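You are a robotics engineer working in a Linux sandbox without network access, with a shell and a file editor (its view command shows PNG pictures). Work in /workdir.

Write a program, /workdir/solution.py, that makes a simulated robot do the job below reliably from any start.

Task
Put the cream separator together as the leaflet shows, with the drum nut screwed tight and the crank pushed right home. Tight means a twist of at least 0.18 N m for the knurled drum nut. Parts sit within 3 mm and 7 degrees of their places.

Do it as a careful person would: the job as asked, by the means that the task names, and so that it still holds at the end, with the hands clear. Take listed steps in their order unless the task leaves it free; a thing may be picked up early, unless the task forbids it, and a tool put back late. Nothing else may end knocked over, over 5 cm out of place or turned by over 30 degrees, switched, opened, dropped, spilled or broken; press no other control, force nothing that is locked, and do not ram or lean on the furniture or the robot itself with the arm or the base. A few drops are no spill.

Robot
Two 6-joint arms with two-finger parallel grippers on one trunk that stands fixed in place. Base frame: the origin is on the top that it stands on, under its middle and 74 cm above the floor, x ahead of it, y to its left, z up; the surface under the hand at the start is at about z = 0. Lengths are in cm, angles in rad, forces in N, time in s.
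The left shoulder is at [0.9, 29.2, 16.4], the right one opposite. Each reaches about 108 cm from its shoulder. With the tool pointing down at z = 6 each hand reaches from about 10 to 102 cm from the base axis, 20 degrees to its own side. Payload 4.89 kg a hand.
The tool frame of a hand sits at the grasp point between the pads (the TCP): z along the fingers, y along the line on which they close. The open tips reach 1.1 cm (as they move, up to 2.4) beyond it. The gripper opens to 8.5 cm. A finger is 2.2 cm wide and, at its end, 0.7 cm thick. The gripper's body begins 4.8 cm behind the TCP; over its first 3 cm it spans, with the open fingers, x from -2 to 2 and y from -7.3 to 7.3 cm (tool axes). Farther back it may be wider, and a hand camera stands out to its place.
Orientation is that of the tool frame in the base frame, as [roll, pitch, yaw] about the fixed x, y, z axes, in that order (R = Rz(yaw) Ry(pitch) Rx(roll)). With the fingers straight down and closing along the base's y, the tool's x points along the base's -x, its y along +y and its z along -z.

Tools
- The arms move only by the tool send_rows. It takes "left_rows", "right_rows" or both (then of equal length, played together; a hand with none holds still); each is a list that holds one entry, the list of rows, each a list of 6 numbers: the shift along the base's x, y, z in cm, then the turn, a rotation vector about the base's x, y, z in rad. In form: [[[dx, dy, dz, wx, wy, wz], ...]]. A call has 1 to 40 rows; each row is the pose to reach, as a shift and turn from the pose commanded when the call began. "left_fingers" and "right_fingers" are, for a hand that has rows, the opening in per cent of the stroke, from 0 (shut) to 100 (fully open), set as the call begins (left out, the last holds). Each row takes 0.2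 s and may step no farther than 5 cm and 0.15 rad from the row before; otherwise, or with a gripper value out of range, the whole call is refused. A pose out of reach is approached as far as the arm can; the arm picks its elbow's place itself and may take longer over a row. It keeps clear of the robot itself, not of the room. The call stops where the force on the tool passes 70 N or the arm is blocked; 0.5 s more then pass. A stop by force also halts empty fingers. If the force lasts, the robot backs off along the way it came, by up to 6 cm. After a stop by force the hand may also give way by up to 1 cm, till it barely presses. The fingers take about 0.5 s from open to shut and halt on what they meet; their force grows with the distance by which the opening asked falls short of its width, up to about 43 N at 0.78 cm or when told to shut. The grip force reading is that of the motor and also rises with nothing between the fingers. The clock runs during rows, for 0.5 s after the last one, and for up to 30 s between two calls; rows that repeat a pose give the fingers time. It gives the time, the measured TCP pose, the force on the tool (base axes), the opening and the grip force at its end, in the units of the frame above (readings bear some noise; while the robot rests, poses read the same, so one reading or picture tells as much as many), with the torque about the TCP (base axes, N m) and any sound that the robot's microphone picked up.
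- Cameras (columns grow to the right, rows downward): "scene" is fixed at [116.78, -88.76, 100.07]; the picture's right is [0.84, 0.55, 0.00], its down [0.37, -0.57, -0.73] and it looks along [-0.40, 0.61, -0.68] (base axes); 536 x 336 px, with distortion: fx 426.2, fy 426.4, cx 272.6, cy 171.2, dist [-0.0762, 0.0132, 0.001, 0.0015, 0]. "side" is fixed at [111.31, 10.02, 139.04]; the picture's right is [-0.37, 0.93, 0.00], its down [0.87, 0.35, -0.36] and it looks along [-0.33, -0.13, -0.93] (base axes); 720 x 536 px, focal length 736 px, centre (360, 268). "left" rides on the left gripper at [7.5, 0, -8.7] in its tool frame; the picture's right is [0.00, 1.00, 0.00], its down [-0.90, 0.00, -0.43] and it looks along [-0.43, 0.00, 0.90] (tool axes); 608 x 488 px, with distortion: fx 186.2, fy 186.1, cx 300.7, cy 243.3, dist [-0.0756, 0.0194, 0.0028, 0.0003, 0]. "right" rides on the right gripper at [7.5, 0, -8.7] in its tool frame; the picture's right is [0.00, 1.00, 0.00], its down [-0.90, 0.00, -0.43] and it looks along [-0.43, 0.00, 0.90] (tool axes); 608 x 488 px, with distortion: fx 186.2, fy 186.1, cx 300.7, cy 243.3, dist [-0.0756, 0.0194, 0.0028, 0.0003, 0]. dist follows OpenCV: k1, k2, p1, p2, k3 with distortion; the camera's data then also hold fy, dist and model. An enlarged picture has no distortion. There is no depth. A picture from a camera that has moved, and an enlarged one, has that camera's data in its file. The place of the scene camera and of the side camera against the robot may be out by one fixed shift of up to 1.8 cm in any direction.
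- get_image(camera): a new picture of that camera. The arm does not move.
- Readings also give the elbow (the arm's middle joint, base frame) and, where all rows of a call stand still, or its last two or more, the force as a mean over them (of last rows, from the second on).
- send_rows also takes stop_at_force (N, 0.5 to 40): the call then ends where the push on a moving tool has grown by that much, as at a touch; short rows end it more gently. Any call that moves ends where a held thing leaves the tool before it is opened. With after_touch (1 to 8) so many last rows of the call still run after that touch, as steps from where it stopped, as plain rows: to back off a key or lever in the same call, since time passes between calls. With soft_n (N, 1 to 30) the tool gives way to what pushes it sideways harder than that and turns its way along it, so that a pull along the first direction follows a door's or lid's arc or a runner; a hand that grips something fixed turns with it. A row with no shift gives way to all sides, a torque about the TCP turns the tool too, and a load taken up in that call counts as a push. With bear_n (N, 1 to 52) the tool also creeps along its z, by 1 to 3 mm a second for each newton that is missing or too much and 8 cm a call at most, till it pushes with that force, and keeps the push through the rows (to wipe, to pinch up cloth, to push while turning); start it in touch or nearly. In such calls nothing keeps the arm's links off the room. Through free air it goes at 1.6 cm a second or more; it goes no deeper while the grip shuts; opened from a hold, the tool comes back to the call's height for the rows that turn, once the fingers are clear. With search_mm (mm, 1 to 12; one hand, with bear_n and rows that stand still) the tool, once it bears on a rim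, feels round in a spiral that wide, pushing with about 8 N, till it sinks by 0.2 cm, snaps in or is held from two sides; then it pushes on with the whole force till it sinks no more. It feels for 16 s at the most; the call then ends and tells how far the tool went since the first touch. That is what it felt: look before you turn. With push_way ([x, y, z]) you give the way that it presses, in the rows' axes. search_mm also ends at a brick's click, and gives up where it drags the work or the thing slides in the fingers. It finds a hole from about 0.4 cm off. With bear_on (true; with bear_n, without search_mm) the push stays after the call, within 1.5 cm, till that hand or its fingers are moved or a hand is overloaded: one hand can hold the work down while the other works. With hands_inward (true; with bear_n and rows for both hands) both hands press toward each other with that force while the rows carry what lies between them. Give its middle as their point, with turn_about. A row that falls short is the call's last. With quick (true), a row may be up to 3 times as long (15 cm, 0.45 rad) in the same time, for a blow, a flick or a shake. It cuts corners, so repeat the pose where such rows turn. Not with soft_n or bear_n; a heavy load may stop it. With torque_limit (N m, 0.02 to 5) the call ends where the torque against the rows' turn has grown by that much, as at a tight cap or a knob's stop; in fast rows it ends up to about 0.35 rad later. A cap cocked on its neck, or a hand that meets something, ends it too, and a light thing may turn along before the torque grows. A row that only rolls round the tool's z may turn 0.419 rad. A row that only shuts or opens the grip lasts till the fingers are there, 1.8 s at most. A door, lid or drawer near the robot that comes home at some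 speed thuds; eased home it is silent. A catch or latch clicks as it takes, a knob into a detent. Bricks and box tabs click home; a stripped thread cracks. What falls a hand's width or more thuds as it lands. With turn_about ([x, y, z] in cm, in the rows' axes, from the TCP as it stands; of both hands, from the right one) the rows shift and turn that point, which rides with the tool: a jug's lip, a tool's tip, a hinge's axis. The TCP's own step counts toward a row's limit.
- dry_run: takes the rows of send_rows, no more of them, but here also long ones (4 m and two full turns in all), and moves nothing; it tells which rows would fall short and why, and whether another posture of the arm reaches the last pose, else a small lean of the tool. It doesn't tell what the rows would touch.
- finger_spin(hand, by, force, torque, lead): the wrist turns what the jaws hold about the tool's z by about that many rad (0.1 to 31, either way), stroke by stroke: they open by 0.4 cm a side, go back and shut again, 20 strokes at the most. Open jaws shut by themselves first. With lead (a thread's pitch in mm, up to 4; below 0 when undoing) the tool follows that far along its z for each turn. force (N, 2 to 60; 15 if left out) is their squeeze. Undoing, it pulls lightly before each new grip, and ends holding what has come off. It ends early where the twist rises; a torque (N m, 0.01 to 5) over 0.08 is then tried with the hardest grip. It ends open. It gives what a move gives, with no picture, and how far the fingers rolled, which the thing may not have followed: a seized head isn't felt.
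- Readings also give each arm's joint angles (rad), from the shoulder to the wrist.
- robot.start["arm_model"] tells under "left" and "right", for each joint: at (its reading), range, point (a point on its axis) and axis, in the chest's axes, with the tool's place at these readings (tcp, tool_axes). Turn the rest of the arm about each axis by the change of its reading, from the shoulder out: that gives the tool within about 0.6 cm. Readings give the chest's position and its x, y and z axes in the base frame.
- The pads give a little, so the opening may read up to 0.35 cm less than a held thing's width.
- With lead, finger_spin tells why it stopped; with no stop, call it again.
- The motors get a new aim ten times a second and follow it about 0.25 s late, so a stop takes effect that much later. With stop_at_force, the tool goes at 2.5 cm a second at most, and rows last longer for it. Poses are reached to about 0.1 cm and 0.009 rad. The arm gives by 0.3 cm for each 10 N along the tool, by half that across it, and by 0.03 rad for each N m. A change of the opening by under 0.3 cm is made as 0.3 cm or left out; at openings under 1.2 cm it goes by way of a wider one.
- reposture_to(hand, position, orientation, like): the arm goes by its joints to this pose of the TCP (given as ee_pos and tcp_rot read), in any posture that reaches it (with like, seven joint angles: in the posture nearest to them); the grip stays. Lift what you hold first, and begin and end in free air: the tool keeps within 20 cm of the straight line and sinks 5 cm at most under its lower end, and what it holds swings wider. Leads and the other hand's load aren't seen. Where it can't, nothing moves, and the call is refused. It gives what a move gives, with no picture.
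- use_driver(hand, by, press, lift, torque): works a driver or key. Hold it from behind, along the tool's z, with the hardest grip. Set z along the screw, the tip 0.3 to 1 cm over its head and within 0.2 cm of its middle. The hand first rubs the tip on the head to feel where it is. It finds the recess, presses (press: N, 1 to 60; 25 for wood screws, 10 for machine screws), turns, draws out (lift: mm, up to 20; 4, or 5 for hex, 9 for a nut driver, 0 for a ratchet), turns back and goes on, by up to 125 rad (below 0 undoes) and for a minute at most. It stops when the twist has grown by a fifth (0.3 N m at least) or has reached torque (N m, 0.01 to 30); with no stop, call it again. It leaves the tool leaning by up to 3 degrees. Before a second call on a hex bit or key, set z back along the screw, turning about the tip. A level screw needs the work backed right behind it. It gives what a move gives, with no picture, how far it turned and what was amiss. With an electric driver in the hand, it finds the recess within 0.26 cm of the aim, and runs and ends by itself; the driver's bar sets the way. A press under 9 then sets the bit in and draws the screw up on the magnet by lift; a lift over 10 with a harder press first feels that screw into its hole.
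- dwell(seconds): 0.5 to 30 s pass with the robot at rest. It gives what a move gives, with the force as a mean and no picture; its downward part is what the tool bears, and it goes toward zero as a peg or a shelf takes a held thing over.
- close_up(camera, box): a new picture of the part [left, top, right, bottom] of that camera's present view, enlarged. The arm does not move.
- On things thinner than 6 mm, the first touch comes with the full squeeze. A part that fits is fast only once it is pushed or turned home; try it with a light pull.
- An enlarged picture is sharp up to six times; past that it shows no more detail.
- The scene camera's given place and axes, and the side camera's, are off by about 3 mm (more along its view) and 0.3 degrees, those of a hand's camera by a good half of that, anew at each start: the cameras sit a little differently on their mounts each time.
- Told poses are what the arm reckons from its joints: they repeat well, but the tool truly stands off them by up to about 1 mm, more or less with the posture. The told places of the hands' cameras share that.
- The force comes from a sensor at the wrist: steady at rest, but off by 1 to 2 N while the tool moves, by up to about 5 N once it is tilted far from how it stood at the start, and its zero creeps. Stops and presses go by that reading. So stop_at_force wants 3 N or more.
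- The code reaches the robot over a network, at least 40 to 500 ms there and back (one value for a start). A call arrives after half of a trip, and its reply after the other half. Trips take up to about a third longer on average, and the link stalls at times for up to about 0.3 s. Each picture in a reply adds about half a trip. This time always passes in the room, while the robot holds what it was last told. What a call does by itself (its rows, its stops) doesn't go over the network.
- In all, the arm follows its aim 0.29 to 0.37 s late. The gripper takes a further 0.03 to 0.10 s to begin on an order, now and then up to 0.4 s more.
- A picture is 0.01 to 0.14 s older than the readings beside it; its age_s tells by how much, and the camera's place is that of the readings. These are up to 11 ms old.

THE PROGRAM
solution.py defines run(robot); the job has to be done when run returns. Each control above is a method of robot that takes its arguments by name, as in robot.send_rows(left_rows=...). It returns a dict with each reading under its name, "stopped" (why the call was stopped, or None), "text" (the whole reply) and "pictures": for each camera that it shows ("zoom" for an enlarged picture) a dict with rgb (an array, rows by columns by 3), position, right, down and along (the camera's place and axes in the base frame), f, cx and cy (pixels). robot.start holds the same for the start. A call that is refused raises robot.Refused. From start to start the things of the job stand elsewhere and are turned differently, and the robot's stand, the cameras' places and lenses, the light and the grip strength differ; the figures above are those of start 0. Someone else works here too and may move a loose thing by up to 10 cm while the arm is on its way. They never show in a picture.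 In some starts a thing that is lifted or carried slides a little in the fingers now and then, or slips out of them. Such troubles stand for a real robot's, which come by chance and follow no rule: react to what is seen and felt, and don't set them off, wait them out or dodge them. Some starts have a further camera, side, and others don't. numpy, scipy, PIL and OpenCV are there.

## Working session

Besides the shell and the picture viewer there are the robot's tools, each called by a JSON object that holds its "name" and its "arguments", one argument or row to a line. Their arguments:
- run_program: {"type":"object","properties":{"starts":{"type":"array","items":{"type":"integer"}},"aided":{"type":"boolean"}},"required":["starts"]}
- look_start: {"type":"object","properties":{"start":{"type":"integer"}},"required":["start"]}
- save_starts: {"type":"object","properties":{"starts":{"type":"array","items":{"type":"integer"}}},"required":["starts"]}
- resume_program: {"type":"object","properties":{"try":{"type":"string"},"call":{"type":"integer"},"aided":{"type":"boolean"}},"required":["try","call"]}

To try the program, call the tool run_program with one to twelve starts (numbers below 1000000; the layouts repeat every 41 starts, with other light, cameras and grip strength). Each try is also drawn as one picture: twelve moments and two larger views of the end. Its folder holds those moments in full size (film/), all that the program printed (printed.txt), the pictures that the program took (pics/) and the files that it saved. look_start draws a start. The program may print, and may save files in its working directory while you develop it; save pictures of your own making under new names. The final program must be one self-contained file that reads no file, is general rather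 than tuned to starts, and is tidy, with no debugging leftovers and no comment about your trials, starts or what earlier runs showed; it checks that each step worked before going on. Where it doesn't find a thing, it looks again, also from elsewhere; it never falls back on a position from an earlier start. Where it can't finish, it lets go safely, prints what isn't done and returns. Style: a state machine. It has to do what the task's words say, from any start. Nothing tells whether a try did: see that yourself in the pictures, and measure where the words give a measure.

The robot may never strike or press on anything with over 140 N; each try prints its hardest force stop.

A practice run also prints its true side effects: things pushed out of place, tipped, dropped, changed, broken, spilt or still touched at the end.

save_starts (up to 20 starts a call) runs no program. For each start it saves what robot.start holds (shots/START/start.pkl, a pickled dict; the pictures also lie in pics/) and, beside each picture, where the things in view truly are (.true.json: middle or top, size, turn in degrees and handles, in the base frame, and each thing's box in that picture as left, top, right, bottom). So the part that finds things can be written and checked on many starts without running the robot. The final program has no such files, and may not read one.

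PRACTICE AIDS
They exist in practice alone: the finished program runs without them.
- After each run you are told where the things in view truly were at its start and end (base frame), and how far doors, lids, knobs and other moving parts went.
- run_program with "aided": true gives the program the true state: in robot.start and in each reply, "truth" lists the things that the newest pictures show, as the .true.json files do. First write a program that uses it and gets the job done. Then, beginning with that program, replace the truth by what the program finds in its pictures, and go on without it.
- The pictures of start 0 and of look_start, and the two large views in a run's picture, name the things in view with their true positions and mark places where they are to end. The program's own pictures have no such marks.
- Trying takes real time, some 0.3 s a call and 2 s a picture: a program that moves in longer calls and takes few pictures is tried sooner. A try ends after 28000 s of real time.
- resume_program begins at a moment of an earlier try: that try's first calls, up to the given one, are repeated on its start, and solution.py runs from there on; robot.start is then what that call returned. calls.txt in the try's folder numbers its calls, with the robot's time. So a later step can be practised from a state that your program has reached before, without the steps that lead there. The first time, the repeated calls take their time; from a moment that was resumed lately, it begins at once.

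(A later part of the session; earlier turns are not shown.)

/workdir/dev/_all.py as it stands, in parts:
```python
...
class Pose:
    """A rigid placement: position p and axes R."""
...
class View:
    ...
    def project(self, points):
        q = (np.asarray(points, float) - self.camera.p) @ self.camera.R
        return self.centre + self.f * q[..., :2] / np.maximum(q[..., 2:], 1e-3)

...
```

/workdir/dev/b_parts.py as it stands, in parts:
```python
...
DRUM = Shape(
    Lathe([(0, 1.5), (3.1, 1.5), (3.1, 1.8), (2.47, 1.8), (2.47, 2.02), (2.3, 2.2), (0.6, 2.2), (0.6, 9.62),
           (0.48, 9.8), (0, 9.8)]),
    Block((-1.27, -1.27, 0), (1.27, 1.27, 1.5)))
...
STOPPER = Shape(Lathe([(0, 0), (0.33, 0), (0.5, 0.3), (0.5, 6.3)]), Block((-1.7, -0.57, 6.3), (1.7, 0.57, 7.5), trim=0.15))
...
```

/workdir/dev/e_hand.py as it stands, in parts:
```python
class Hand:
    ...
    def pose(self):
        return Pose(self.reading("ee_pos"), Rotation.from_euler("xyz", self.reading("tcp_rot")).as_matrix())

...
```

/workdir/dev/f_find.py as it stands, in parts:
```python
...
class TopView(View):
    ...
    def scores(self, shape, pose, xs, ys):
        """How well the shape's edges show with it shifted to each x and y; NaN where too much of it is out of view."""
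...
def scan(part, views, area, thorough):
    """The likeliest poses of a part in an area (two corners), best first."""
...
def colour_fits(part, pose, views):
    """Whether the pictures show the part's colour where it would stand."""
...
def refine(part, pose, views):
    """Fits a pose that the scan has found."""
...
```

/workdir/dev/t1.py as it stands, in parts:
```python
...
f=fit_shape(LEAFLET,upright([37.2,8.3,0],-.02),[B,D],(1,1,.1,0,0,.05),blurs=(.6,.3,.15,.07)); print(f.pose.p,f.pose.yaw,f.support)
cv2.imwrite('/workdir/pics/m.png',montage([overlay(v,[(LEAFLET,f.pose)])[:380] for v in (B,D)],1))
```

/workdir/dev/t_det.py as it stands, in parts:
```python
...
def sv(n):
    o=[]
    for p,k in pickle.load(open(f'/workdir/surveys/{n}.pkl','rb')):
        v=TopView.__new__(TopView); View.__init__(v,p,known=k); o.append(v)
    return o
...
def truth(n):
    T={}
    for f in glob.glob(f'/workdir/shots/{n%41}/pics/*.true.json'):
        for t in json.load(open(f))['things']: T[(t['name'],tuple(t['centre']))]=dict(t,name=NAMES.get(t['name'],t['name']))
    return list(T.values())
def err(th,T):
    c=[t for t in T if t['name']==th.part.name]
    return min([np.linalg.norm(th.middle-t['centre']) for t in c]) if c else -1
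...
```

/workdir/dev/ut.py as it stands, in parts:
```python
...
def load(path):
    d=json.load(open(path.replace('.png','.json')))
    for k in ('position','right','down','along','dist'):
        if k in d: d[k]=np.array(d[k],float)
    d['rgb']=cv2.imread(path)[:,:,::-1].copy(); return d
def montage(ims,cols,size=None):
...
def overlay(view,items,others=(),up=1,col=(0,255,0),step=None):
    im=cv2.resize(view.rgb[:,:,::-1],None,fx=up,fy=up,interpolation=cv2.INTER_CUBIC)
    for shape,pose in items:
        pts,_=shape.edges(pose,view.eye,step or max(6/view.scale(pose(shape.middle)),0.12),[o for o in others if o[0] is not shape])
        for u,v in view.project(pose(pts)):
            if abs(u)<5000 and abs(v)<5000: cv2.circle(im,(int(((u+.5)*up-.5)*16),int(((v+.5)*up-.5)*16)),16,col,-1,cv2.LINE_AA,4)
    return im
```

```bash
cd /workdir/dev; cat e10.py e11.py e12.py e13.py e14.py e15.py
```

```text
def settle(h,G,n=2):
    for k in range(n):
        if np.linalg.norm(h.pose.p-G.p)<0.025: break
        h.play([G]*2)
def run(robot):
    link,R,L=resumed(robot,0); h=R
    R.correction=Pose([-0.048,0.05,0],turn([0.00482,-0.00025,-0.00012])); S=np.array([50.38,10.19,0])
    C=np.array([39.4,-30.2,0])
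    def st(tag):
        R.look([C+Z*2.5],4); print(tag,r2(R.pose.p),'w',R.opening,link.last['right_finger_force'],'F',r2(R.force),tr(link,'drum seal'),link.last['stopped'])
    R.fingers(5.9); st('grip')
    R.move(R.pose.shifted(X*0.47)); st('side')
    R.fingers(7); st('open')
    R.move(R.pose.shifted(Z*3))
    # closing axis along x, camera toward +y ... tool points toward +y
    Rt=turn(X*np.radians(45))@Rz(-np.pi/2)@DOWN
    print('tool axes',r2(Rt.T))
    w=0.85
    corner=np.array([-1.1,0,tip_reach(w)])
    def at(p): return Pose(np.array(p)-Rt@corner,Rt)
    A=C+X*(0.45+2.8)
    R.move(R.pose.shifted(Z*6),at(A+Z*6),opening=3); R.move(at(A+Z*3.0),opening=w); st('above')
    v=R.look([C+Z*2],4); f=fit_shape(SEAL,upright(C+X*.45+Z*1.7),[v],(.3,.3,0,0,0,0)); g=fit_shape(PEDESTAL,upright(C+Z*.8),[v],(.3,.3,0,0,0,0),others=[(SEAL,f.pose)])
    draw(v,[(SEAL,f.pose),(PEDESTAL,g.pose),(gripper(R.opening),R.pose)],'above')
    print(ps(f.pose),f.support,ps(g.pose),g.support)
    mid=((f.pose.p[0]+2.52)+(g.pose.p[0]+2.08))/2
    A=np.array([mid+0.35+R.opening/2,f.pose.p[1],0]); print('A',A)
    R.move(at(A+Z*2.4)); settle(R,at(A+Z*2.4)); st('pre')
    R.feel(at(A+Z*1.72),step=.1,force=3); st('down'); print(r2(R.pose(corner)))
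    R.fingers(0); st('shut')
    for k in range(3):
        R.move(R.pose.shifted(Z*0.4)); st('up')
    R.move(R.pose.shifted(Z*10)); R.look([R.pose(corner)-X*2.8],4); print(tr(link,'drum seal'),R.opening,r2(R.pose(corner)))
def run(robot):
    link,R,L,S=res0(robot); h=R
    R.hold=R.pose.inv()@upright([39.87,-30.18,12.87]); inhand(R,SEAL,'drum seal',(.2,.2,.2,.05,.05,0))
    G=level_over(R,S,8.05)
    for dz in (0,2,4,6): print('clear',dz,gripper(.5).distance(G.shifted(Z*dz),S+np.linspace(8.2,15.6,30)[:,None]*Z).min()-.6)
    R.move(R.pose.shifted(Z*5),level_over(R,S,17)); inhand(R,SEAL,'drum seal',(.2,.2,.2,.05,.05,0))
    R.move(level_over(R,S,9)); inhand(R,SEAL,'drum seal',(.2,.2,.2,.05,.05,0)); L.look([S+Z*9],5)
    R.feel(level_over(R,S,7.9),step=.1,force=3); show(R,'down'); print(ps(R.pose@R.hold)); L.look([S+Z*9],5); print(tr(link,'drum seal'))
    R.fingers(0.9); show(R,'open'); L.look([S+Z*9],5); print(tr(link,'drum seal'))
    R.move(R.pose.shifted(Z*12)); L.look([S+Z*9],5); print(tr(link,'drum seal'))
    R.move(tool_at([*S[:2]-[5,15],24]))
    pick(R,DISTRIBUTOR,upright([39.4,-21.8,0.8]),'milk distributor',1.7,3.0,up=4); inhand(R,DISTRIBUTOR,'milk distributor',(.2,.2,.1,.05,.05,0))
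    carry(R,S,16.2); inhand(R,DISTRIBUTOR,'milk distributor',(.2,.2,.1,.05,.05,0)); R.move(level_over(R,S,16.0)); L.look([S+Z*16],4)
    R.feel(level_over(R,S,7.8),step=.4); show(R,'down'); print(ps(R.pose@R.hold)); L.look([S+Z*11],5); print(tr(link,'milk distributor'),tr(link,'drum seal'))
    R.fingers(3); R.move(tool_at([*S[:2],22])); L.look([S+Z*11],5); print(tr(link,'milk distributor'),tr(link,'drum seal'))
    pick(R,DISC,upright([56.2,-21.8,1.7]),'cone disc',2.6,1.15,up=4); inhand(R,DISC,'cone disc',(.2,.2,.1,.05,.05,0))
    carry(R,S,16.2); inhand(R,DISC,'cone disc',(.2,.2,.1,.05,.05,0)); R.move(level_over(R,S,16.0)); L.look([S+Z*16],4)
    R.feel(level_over(R,S,7.8),step=.4); show(R,'down'); print(ps(R.pose@R.hold)); L.look([S+Z*11],5); print(tr(link,'cone disc',S))
    R.fingers(4); R.move(tool_at([*S[:2],22])); L.look([S+Z*11],5); print(tr(link,'cone disc',S),tr(link,'drum seal'))
def run(robot):
    link,R,L,S=res0(robot); h=R
    F=(.2,.2,.1,.05,.05,0)
    def job(shape,name,p,w,tip,z,free=(.4,.4,.03,0,0,0)):
        pick(R,shape,upright(p),name,w,tip,up=4,free=free)
        carry(R,S,16.2); inhand(R,shape,name,F); R.move(level_over(R,S,16.0))
        R.feel(level_over(R,S,z),step=.4); show(R,'down'); print(ps(R.pose@R.hold))
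        R.fingers(w+1.4); R.move(tool_at([*S[:2],22])); L.look([S+Z*12],5); print(tr(link,name,S),[t['foot_top_z'] for t in link.last['truth'] if t['name']==name and abs(t['centre'][1]-10.2)<.5])
    for p in ([56.2,-30.2,1.7],[64.6,-30.2,1.7],[64.6,-21.8,1.7],[63.3,-3.6,0],[60.8,-42.4,.8]):
        job(DISC,'cone disc',p,2.6,1.15,7.8)
    job(DISC,'cone disc',[69.4,-41.7,.5],2.6,1.15,7.8,(.4,.4,.3,.2,.2,0))
    job(BRASS_CONE,'brass cone',[66.8,5.6,0],2.0,1.5,7.8)
    job(HOOD,'drum hood',[39.4,-13.4,.8],3.0,5.55,7.5)
def run(robot):
    link,R,L,S=res0(robot); h=R
    p=np.array([63.29,-3.64,0])
    R.move(tool_at([*p[:2],22]),tool_at([*p[:2],6]),opening=5)
    v=look_at(R,DISC,upright(p)); f=fit_shape(DISC,upright(p),[v],(.4,.4,0,0,0,0)); p=f.pose.p; print(p,f.support)
    for lev in (1.55,1.45,1.35,1.25,1.15,1.05,.95,.85,.7,.5,.3,.1):
        w=min(2.6+max(1.15-lev,0)*2.3,5.2)
        G=tool_at([*p[:2],lev+tip_reach(w)]); R.move(G,opening=w+1.2); settle(R,G)
        for ask in (w-.3,w-.6):
            R.play([G]*4,opening=ask)
            print('lev %.2f ask %.2f w %.2f tip %.2f f %.1f Fz %.1f'%(lev,ask,R.opening,R.pose.p[2]-tip_reach(R.opening),link.last['right_finger_force'],R.force[2]))
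        R.play([G]*3,opening=w+1.2)
    R.move(tool_at([*p[:2],6]))
    R.move(view_pose(R,p+Z*1,11,0,1.1)); v=look_at(R,DISC,upright(p),.2); print(tr(link,'cone disc',p))
def run(robot):
    link,R,L,S=res0(robot); h=R
    F=(.2,.2,.1,.05,.05,0)
    pick(R,NUT,upright([45.9,-38.1,.8]),'nut',3.0,.2,up=4,free=(.5,.5,.3,0,0,0))
    carry(R,S,16.2); inhand(R,NUT,'nut',F); R.move(level_over(R,S,16.0)); L.look([S+Z*15.5],2.5)
    R.feel(level_over(R,S,14),step=.1); show(R,'down'); print(ps(R.pose@R.hold)); L.look([S+Z*15.5],2.5)
    for k in range(3):
        P=R.pose; R.play([P.turned(Rz(-0.14*(i+1))) for i in range(10)],bear_n=5,torque_limit=0.12); show(R,'turn'); print(ps(R.pose@R.hold))
    L.look([S+Z*15.5],2.5)
    for k in range(3):
        link.call('finger_spin',hand='right',by=12,force=25,torque=0.3,lead=1.5); show(R,'spin'); print(ps(R.pose@R.hold)); L.look([S+Z*15.5],2.5)
    R.move(tool_at([*S[:2],22])); L.look([S+Z*12],5); print(tr(link,'drum hood'),tr(link,'drum bottom'))
def run(robot):
    link=Link(robot); R,L=Hand(link,'right'),Hand(link,'left')
    R.correction=Pose([-0.048,0.05,0],turn([0.00482,-0.00025,-0.00012])); S=np.array([50.38,10.19,0]); a=np.radians(-86.3)
    R.move(tool_at([45,-30,32]))
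    L.move(tool_at([*S[:2],27])); stand=calib(L,upright(S,a)); print('STATE',stand.p.tolist(),stand.yaw,L.correction.p.tolist(),rotvec_of(L.correction.R).tolist()); SL=stand.p
    R.move(view_pose(R,S+Z*14,30,1.3,1.25))
    F=(.2,.2,.1,.05,.05,.05)
    def job(h,shape,name,P,w,tip,z0,z1,yaw,dyaw=0,clear=1.5,open_by=1.4):
        o=R if h is L else L
        P=pick(h,shape,P,name,w,tip,up=4,free=(.6,.6,.2,0,0,.2),yaw=yaw,clear=clear,hi=max(z0+8,24))
        if dyaw is None: dyaw=wrap(tgt-P.yaw); print('dyaw',dyaw)
        h.move(h.pose.shifted(Z*(z0+1-4))); G=level_over(h,SL,z0+1).turned(Rz(dyaw),SL); M=h.pose.toward(G,.5); h.move([M,G])
        inhand(h,shape,name,F); h.move(level_over(h,SL,z0)); o.look([S+Z*z0],6)
        h.feel(level_over(h,SL,z1),step=.3); show(h,'down'); print(ps(h.pose@h.hold))
        h.play([h.pose]*8,bear_n=15); show(h,'press'); print(ps(h.pose@h.hold))
        P=h.pose@h.hold; h.move(h.pose.shifted(Z*.2)); h.fingers(min(w+open_by,8.5)); h.move(h.pose.shifted(Z*7)); v=look_at(o,shape,P); f=fit_shape(shape,P,[v],F); draw(v,[(shape,f.pose)],name+' done'); print('placed',ps(f.pose),f.support)
    tgt=a+np.radians(195); job(L,STEEL_SPOUT,'steel',upright([66.9,35.5,.8],np.radians(-87)),7.9,5.1,7.2,5,1.4,None)
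    tgt=a+np.radians(280); job(L,CREAM_SPOUT,'cream',upright([55,28.4,.8],np.radians(92)),4.84,4.95,12,10,-.8,None)
    job(L,CHAMBER,'chamber',upright([38.8,24.6,.8]),5.8,1.6,17,15,0)
    L.move(tool_at([50,30,36])); L.move(view_pose(L,S+Z*20,30,-1.2,1.2))
    R.move(tool_at([47,-25,32])); SL=S
    job(R,FLOAT,'milk float',upright([47.5,-27.5,.8]),1.2,1.15,19.6,15.5,0,open_by=.5)
    R.move(tool_at([50,-15,34])); R.move(view_pose(R,S+Z*20,32,1.3,1.2)); L.move(tool_at([45,35,36])); SL=stand.p
    job(L,TANK,'tank',upright([42.3,38.5,.8]),1.8,1.3,19.6,17,0)
    L.move(tool_at([50,30,42])); L.move(view_pose(L,S+Z*22,32,-1.2,1.1))
    R.move(tool_at([47,-22,36])); SL=S
    job(R,STOPPER,'milk stopper',upright([47.8,-21.8,.8],np.pi/2),3.4,6.4,22,17,0)
    R.move(tool_at([50,-15,40]))
```

```bash
cd /workdir/dev; cat > t_v.py <<'E'
from t_det import *
ims=[]
for n in (20,21,28,38):
    A,C,B,D=sv(n)
    g=np.stack(np.meshgrid(np.arange(-58,12,.1),np.arange(18,80,.1)),-1); P=np.concatenate([g[...,::-1],0*g[...,:1]+1],-1)
    a,b=[cv2.remap(v.rgb,v.project(P).astype(np.float32),None,cv2.INTER_AREA) for v in (A,B)]
    im=np.where((g[...,:1]<-15),a,b)[:,:,::-1].copy(); cv2.putText(im,str(n),(3,14),0,.5,(0,255,255),1); ims.append(im)
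cv2.imwrite('/workdir/pics/m.png',montage(ims,2))
E
python3 t_v.py
```

```text
(no output)
```

View /workdir/pics/m.png

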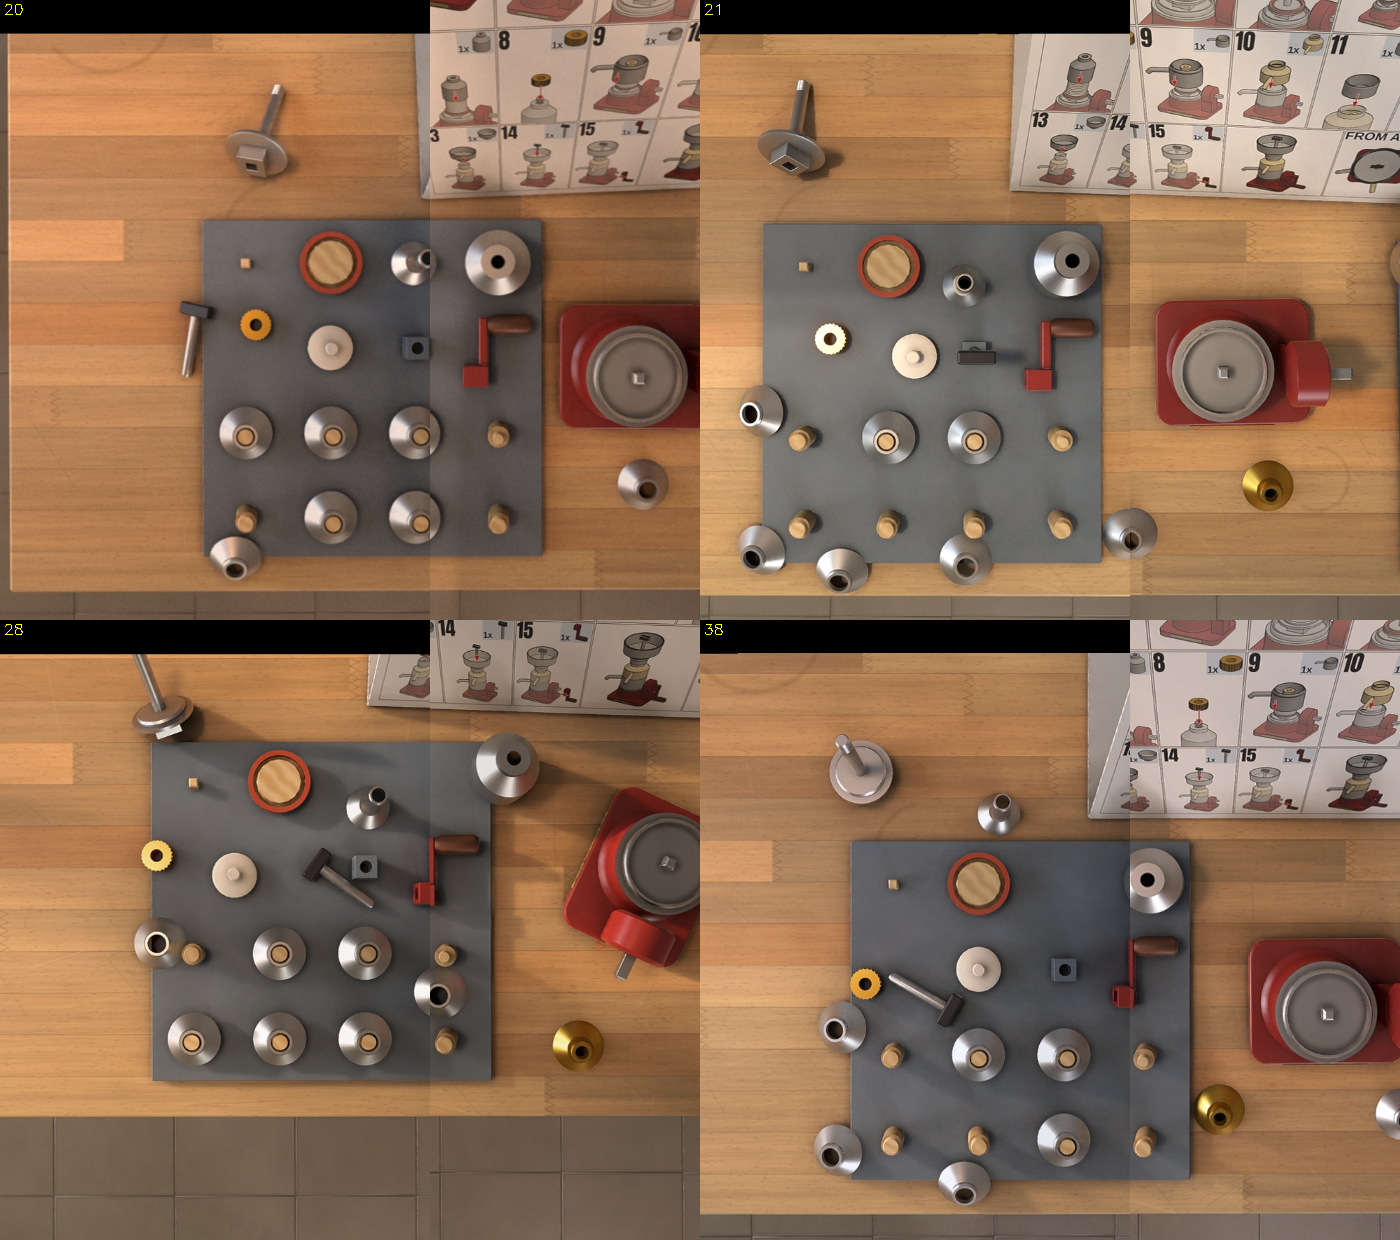

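```bash
cd /workdir/dev; cat > t_v.py <<'E'
from t_det import *
ims=[]
for n in (13,20,28,34):
    A,C,B,D=sv(n)
    for name,p,R,s in pickle.load(open(f'/workdir/surveys/{n}_found.pkl','rb')):
        if name=='stopper':
            P=Pose(p,R); print(n,np.round(p,1),s)
            for v in ((A,B) if p[1]<0 else (C,D)):
                im=overlay(v,[(STOPPER,P)],step=.3); u,w=v.project(P(STOPPER.middle)).astype(int)
                im=np.pad(im,((300,300),(300,300),(0,0))); c=im[w+200:w+400,u+200:u+400]
                ims.append(c if c.shape==(200,200,3) else np.zeros((200,200,3),np.uint8))
cv2.imwrite('/workdir/pics/m.png',montage(ims,4))
A,C,B,D=sv(21); T=truth(21)
for p in scan(drum,[A,B],((16,-60),(82,3)),False):
    th=refine(drum,p,[A,B]); print(np.round(p(DRUM.middle),1),'%.2f'%th.support,np.round(th.middle,1),'tilt %.0f err %.1f'%(np.degrees(th.pose.tilt),err(th,T)),colour_fits(drum,p,[A,B]),np.round(colour_fits.last,2))
E
python3 t_v.py
```

```text
13 [ 19.7 -12.8  -0. ] 0.5864428566744051
20 [29.7 25.9  0.8] 0.43007719844147285
28 [ 46.3 -52.5  -0. ] 0.431375158555785
34 [27.2 26.2  0.1] 0.7662751767817261
[16.8 -9.6  4.6] 0.47 [16.7 -9.5  4.5] tilt 40 err 40.9 True [0.07 0.08]
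[17.9 -9.1  6.3] 0.50 [17.7 -9.3  6.3] tilt 40 err 40.9 True [0.07 0.08]
[ 44.6 -39.    5.7] 0.42 [ 44.6 -39.4   5.4] tilt 6 err 16.8 True [0.22 0.29]
[ 44.  -36.9   4.6] 0.32 [ 43.9 -37.5   3.8] tilt 36 err 16.9 True [0.22 0.29]
[ 19.9 -20.9   2. ] 0.23 [ 20.2 -20.5   2.3] tilt 102 err 29.3 True [0.08 0.08]
[ 21.1 -20.4   3.7] 0.25 [ 21.1 -19.9   4. ] tilt 102 err 29.6 True [0.08 0.08]
[ 45.4 -36.6   4.6] 0.33 [ 45.6 -37.4   4.4] tilt 34 err 18.5 True [0.21 0.29]
```

View /workdir/pics/m.png

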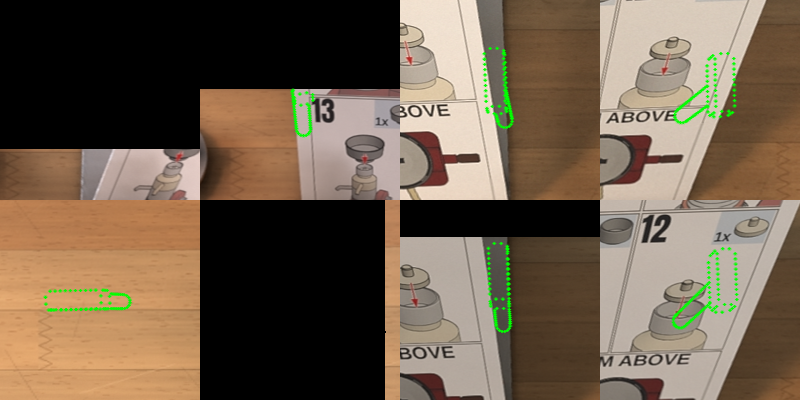

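View /workdir/start0/pics/000_scene.png

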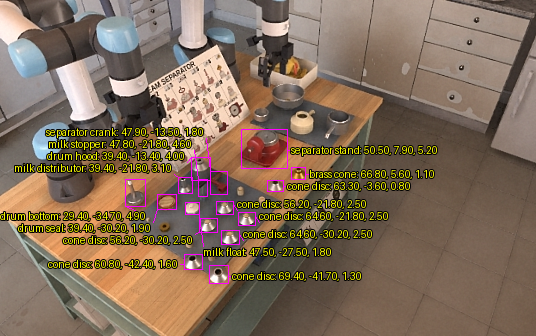

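```bash
cd /workdir/dev; cat > t_v.py <<'E'
from t_det import *
ims=[]
for n in (21,20,28,31):
    A,C,B,D=sv(n); T=truth(n); c=np.array([t for t in T if t['name']=='drum bottom'][0]['centre'])
    ps=scan(drum,[A,B],(c[:2]-9,c[:2]+9),False)
    for p in ps[:3]:
        th=refine(drum,p,[A,B]); print(n,np.round(p(DRUM.middle),1),np.round([v.scores(DRUM,p,p.p[:1],p.p[1:2])[0,0] for v in (A,B)],2),'%.2f'%th.support,np.round(th.middle,1),'tilt %.0f err %.1f'%(np.degrees(th.pose.tilt),err(th,T)),colour_fits(drum,p,[A,B]),np.round(colour_fits.last,2))
    th=refine(drum,ps[0],[A,B])
    for v in (A,B):
        im=overlay(v,[(DRUM,th.pose)],step=.3); u,w=v.project(c).astype(int)
        im=np.pad(im,((300,300),(300,300),(0,0))); c_=im[w+180:w+420,u+180:u+420]
        ims.append(c_ if c_.shape==(240,240,3) else np.zeros((240,240,3),np.uint8))
cv2.imwrite('/workdir/pics/m.png',montage(ims,4))
E
python3 t_v.py
```

```text
21 [ 30.9 -47.9   2. ] [0.49  nan] 0.44 [ 30.7 -48.    2.1] tilt 106 err 0.2 True [0.16 0.16]
21 [ 28.  -46.5   3.7] [0.35  nan] 0.20 [ 27.8 -46.6   3.6] tilt 113 err 3.4 True [0.26 0.33]
21 [ 43.1 -39.5   2.8] [0.3  0.27] 0.14 [ 42.8 -40.1   2.4] tilt 109 err 14.5 True [0.23 0.29]
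20 [ 31.  -31.2   2. ] [0.47 0.6 ] 0.52 [ 30.9 -31.5   1.8] tilt 107 err 0.3 True [0.21 0.18]
20 [ 42.9 -22.7   2. ] [0.27 0.18] 0.19 [ 43.2 -22.6   2.5] tilt 98 err 15.2 True [0.29 0.3 ]
20 [ 42.9 -27.4   2. ] [0.23 0.18] 0.13 [ 43.  -27.5   2.1] tilt 102 err 12.7 True [0.29 0.3 ]
28 [ 26.  -42.3   4.6] [0.74 0.76] 0.56 [ 26.  -42.3   4.6] tilt 39 err 0.1 True [0.24 0.22]
28 [ 21.6 -43.    2. ] [ nan 0.41] 0.24 [ 21.5 -42.8   2.3] tilt 107 err 5.0 True [0.29 0.34]
28 [ 22.4 -41.9   3.7] [ nan 0.37] 0.31 [ 22.2 -42.4   3.5] tilt 107 err 3.9 True [0.29 0.33]
31 [ 36.7 -30.7   5.4] [0.66 0.68] 0.63 [ 36.5 -30.9   5.1] tilt 40 err 0.5 True [0.21 0.22]
31 [ 45.6 -19.1   5.4] [0.33 0.45] 0.34 [ 45.2 -18.9   5. ] tilt 31 err 14.6 True [0.23 0.31]
31 [ 43.8 -18.8   5.4] [0.3  0.43] 0.30 [ 43.5 -19.    5.2] tilt 34 err 13.6 True [0.22 0.31]
```

View /workdir/pics/m.png

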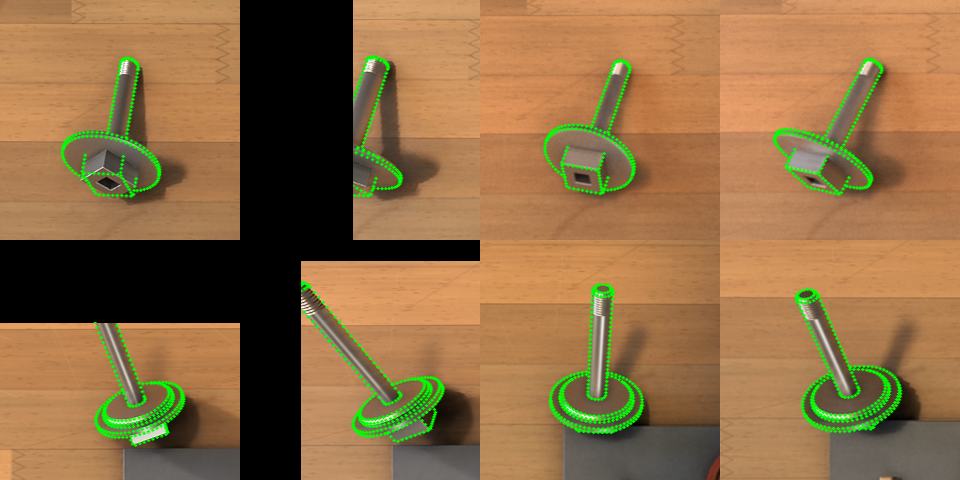

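```bash
cd /workdir/dev; cat > t_v.py <<'E'
import pickle,numpy as np
np.set_printoptions(precision=2,suppress=True,linewidth=200)
S=[pickle.load(open(f'/workdir/shots/{n}/start.pkl','rb')) for n in range(40)]
for k in ('left_ee_pos','right_ee_pos','left_tcp_rot','left_joint angles','right_joint angles','chest position'):
    a=np.array([s[k] for s in S]); print(k,a.min(0),a.max(0))
print(S[0]['arm_model']['right']['range'],S[0]['arm_model']['left']['range'])
print([round(s['left_ee_pos'][1]-s['right_ee_pos'][1]) for s in S])
print(S[0].keys())
E
python3 t_v.py; grep -h -A3 '^spin' /workdir/runs/02*/printed.txt | head -30; grep -h -A3 '^turn' /workdir/runs/02*/printed.txt | head -12
```

```text
left_ee_pos [36.65 -0.01 27.21] [60.53 19.94 36.45]
right_ee_pos [ 44.57 -49.32  27.04] [ 65.78 -19.96  37.12]
left_tcp_rot [-3.14 -0.   -3.14] [3.14 0.   3.14]
left_joint angles [ 0.18 -0.21  0.    1.18  1.48  1.57  0.18] [0.53 0.36 0.   1.88 1.76 1.57 0.53]
right_joint angles [-0.42 -0.29  0.    1.41  1.5   1.57 -0.42] [0.18 0.26 0.   1.85 1.76 1.57 0.18]
chest position [-0.02 -0.02 16.38] [ 0.03  0.02 16.43]
[[-2.96706, 2.96706], [-1.65806, 1.95477], [0.0, 0.0], [0.03491, 2.86234], [-1.15192, 4.76475], [-2.96706, 2.96706], [-3.05433, 3.05433]] [[-2.96706, 2.96706], [-1.65806, 1.95477], [0.0, 0.0], [0.03491, 2.86234], [-1.15192, 4.76475], [-2.96706, 2.96706], [-3.05433, 3.05433]]
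[48, 41, 47, 36, 52, 55, 56, 40, 43, 49, 46, 40, 53, 45, 43, 36, 53, 33, 45, 46, 38, 40, 40, 45, 44, 43, 47, 59, 40, 40, 41, 42, 38, 50, 43, 48, 38, 48, 53, 51]
dict_keys(['stopped', 'text', 'clock', 'left_ee_pos', 'left_tcp_rot', 'left_contact_force', 'left_torque', 'left_gripper_width', 'left_finger_force', 'left_joint angles', 'left_elbow', 'right_ee_pos', 'right_tcp_rot', 'right_contact_force', 'right_torque', 'right_gripper_width', 'right_finger_force', 'right_joint angles', 'right_elbow', 'chest position', 'chest axes', 'pictures', 'arm_model'])
spin t 487.1 [50.35, 10.15, 17.57] F [-0.01, -0.29, 0.3] T [0.04, -0.02, 0.02] w 4.23 0.0
     > stops so far: 1, the hardest at 70 N
     > fingers rolled: 12.008
     > strokes: 5
--
spin t 538.5 [50.38, 10.14, 17.32] F [0.04, -0.06, 0.21] T [0.04, 0.0, 0.04] w 4.38 0.1
     > stops so far: 1, the hardest at 70 N
     > fingers rolled: 12.008
     > strokes: 5
--
spin t 597.3 [50.42, 10.26, 17.0] F [0.09, -0.29, 0.09] T [0.06, 0.03, 0.03] w 4.23 0.1
     > stops so far: 1, the hardest at 70 N
     > fingers rolled: 11.292
     > strokes: 6
turn t 431.1 [50.35, 10.23, 17.85] F [0.4, -0.6, 3.1] T [0.08, 0.03, 0.05] w 2.87 42.4
     > stops so far: 1, the hardest at 70 N
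[50.29, 10.21, 15.23] yaw -80.0 tilt 0.2
turn t 433.6 [50.41, 10.14, 17.83] F [-1.1, 1.0, 3.3] T [0.06, 0.06, 0.05] w 2.87 43.3
     > right hand out of reach, approached as far as the arm can: row 8 (row 8: joint 6 at its end (1 is at the shoulder); short by 0.0 cm and 0.122 rad)
     > stops so far: 1, the hardest at 70 N
[50.36, 10.2, 15.21] yaw -136.9 tilt 0.3
turn t 434.6 [50.41, 10.14, 17.83] F [-1.3, 0.8, 3.2] T [0.08, 0.03, 0.04] w 2.87 43.3
     > right hand out of reach, approached as far as the arm can: row 1 (row 1: joint 6 at its end (1 is at the shoulder); short by 0.0 cm and 0.14 rad)
     > stops so far: 1, the hardest at 70 N
[50.36, 10.2, 15.21] yaw -136.9 tilt 0.3
```

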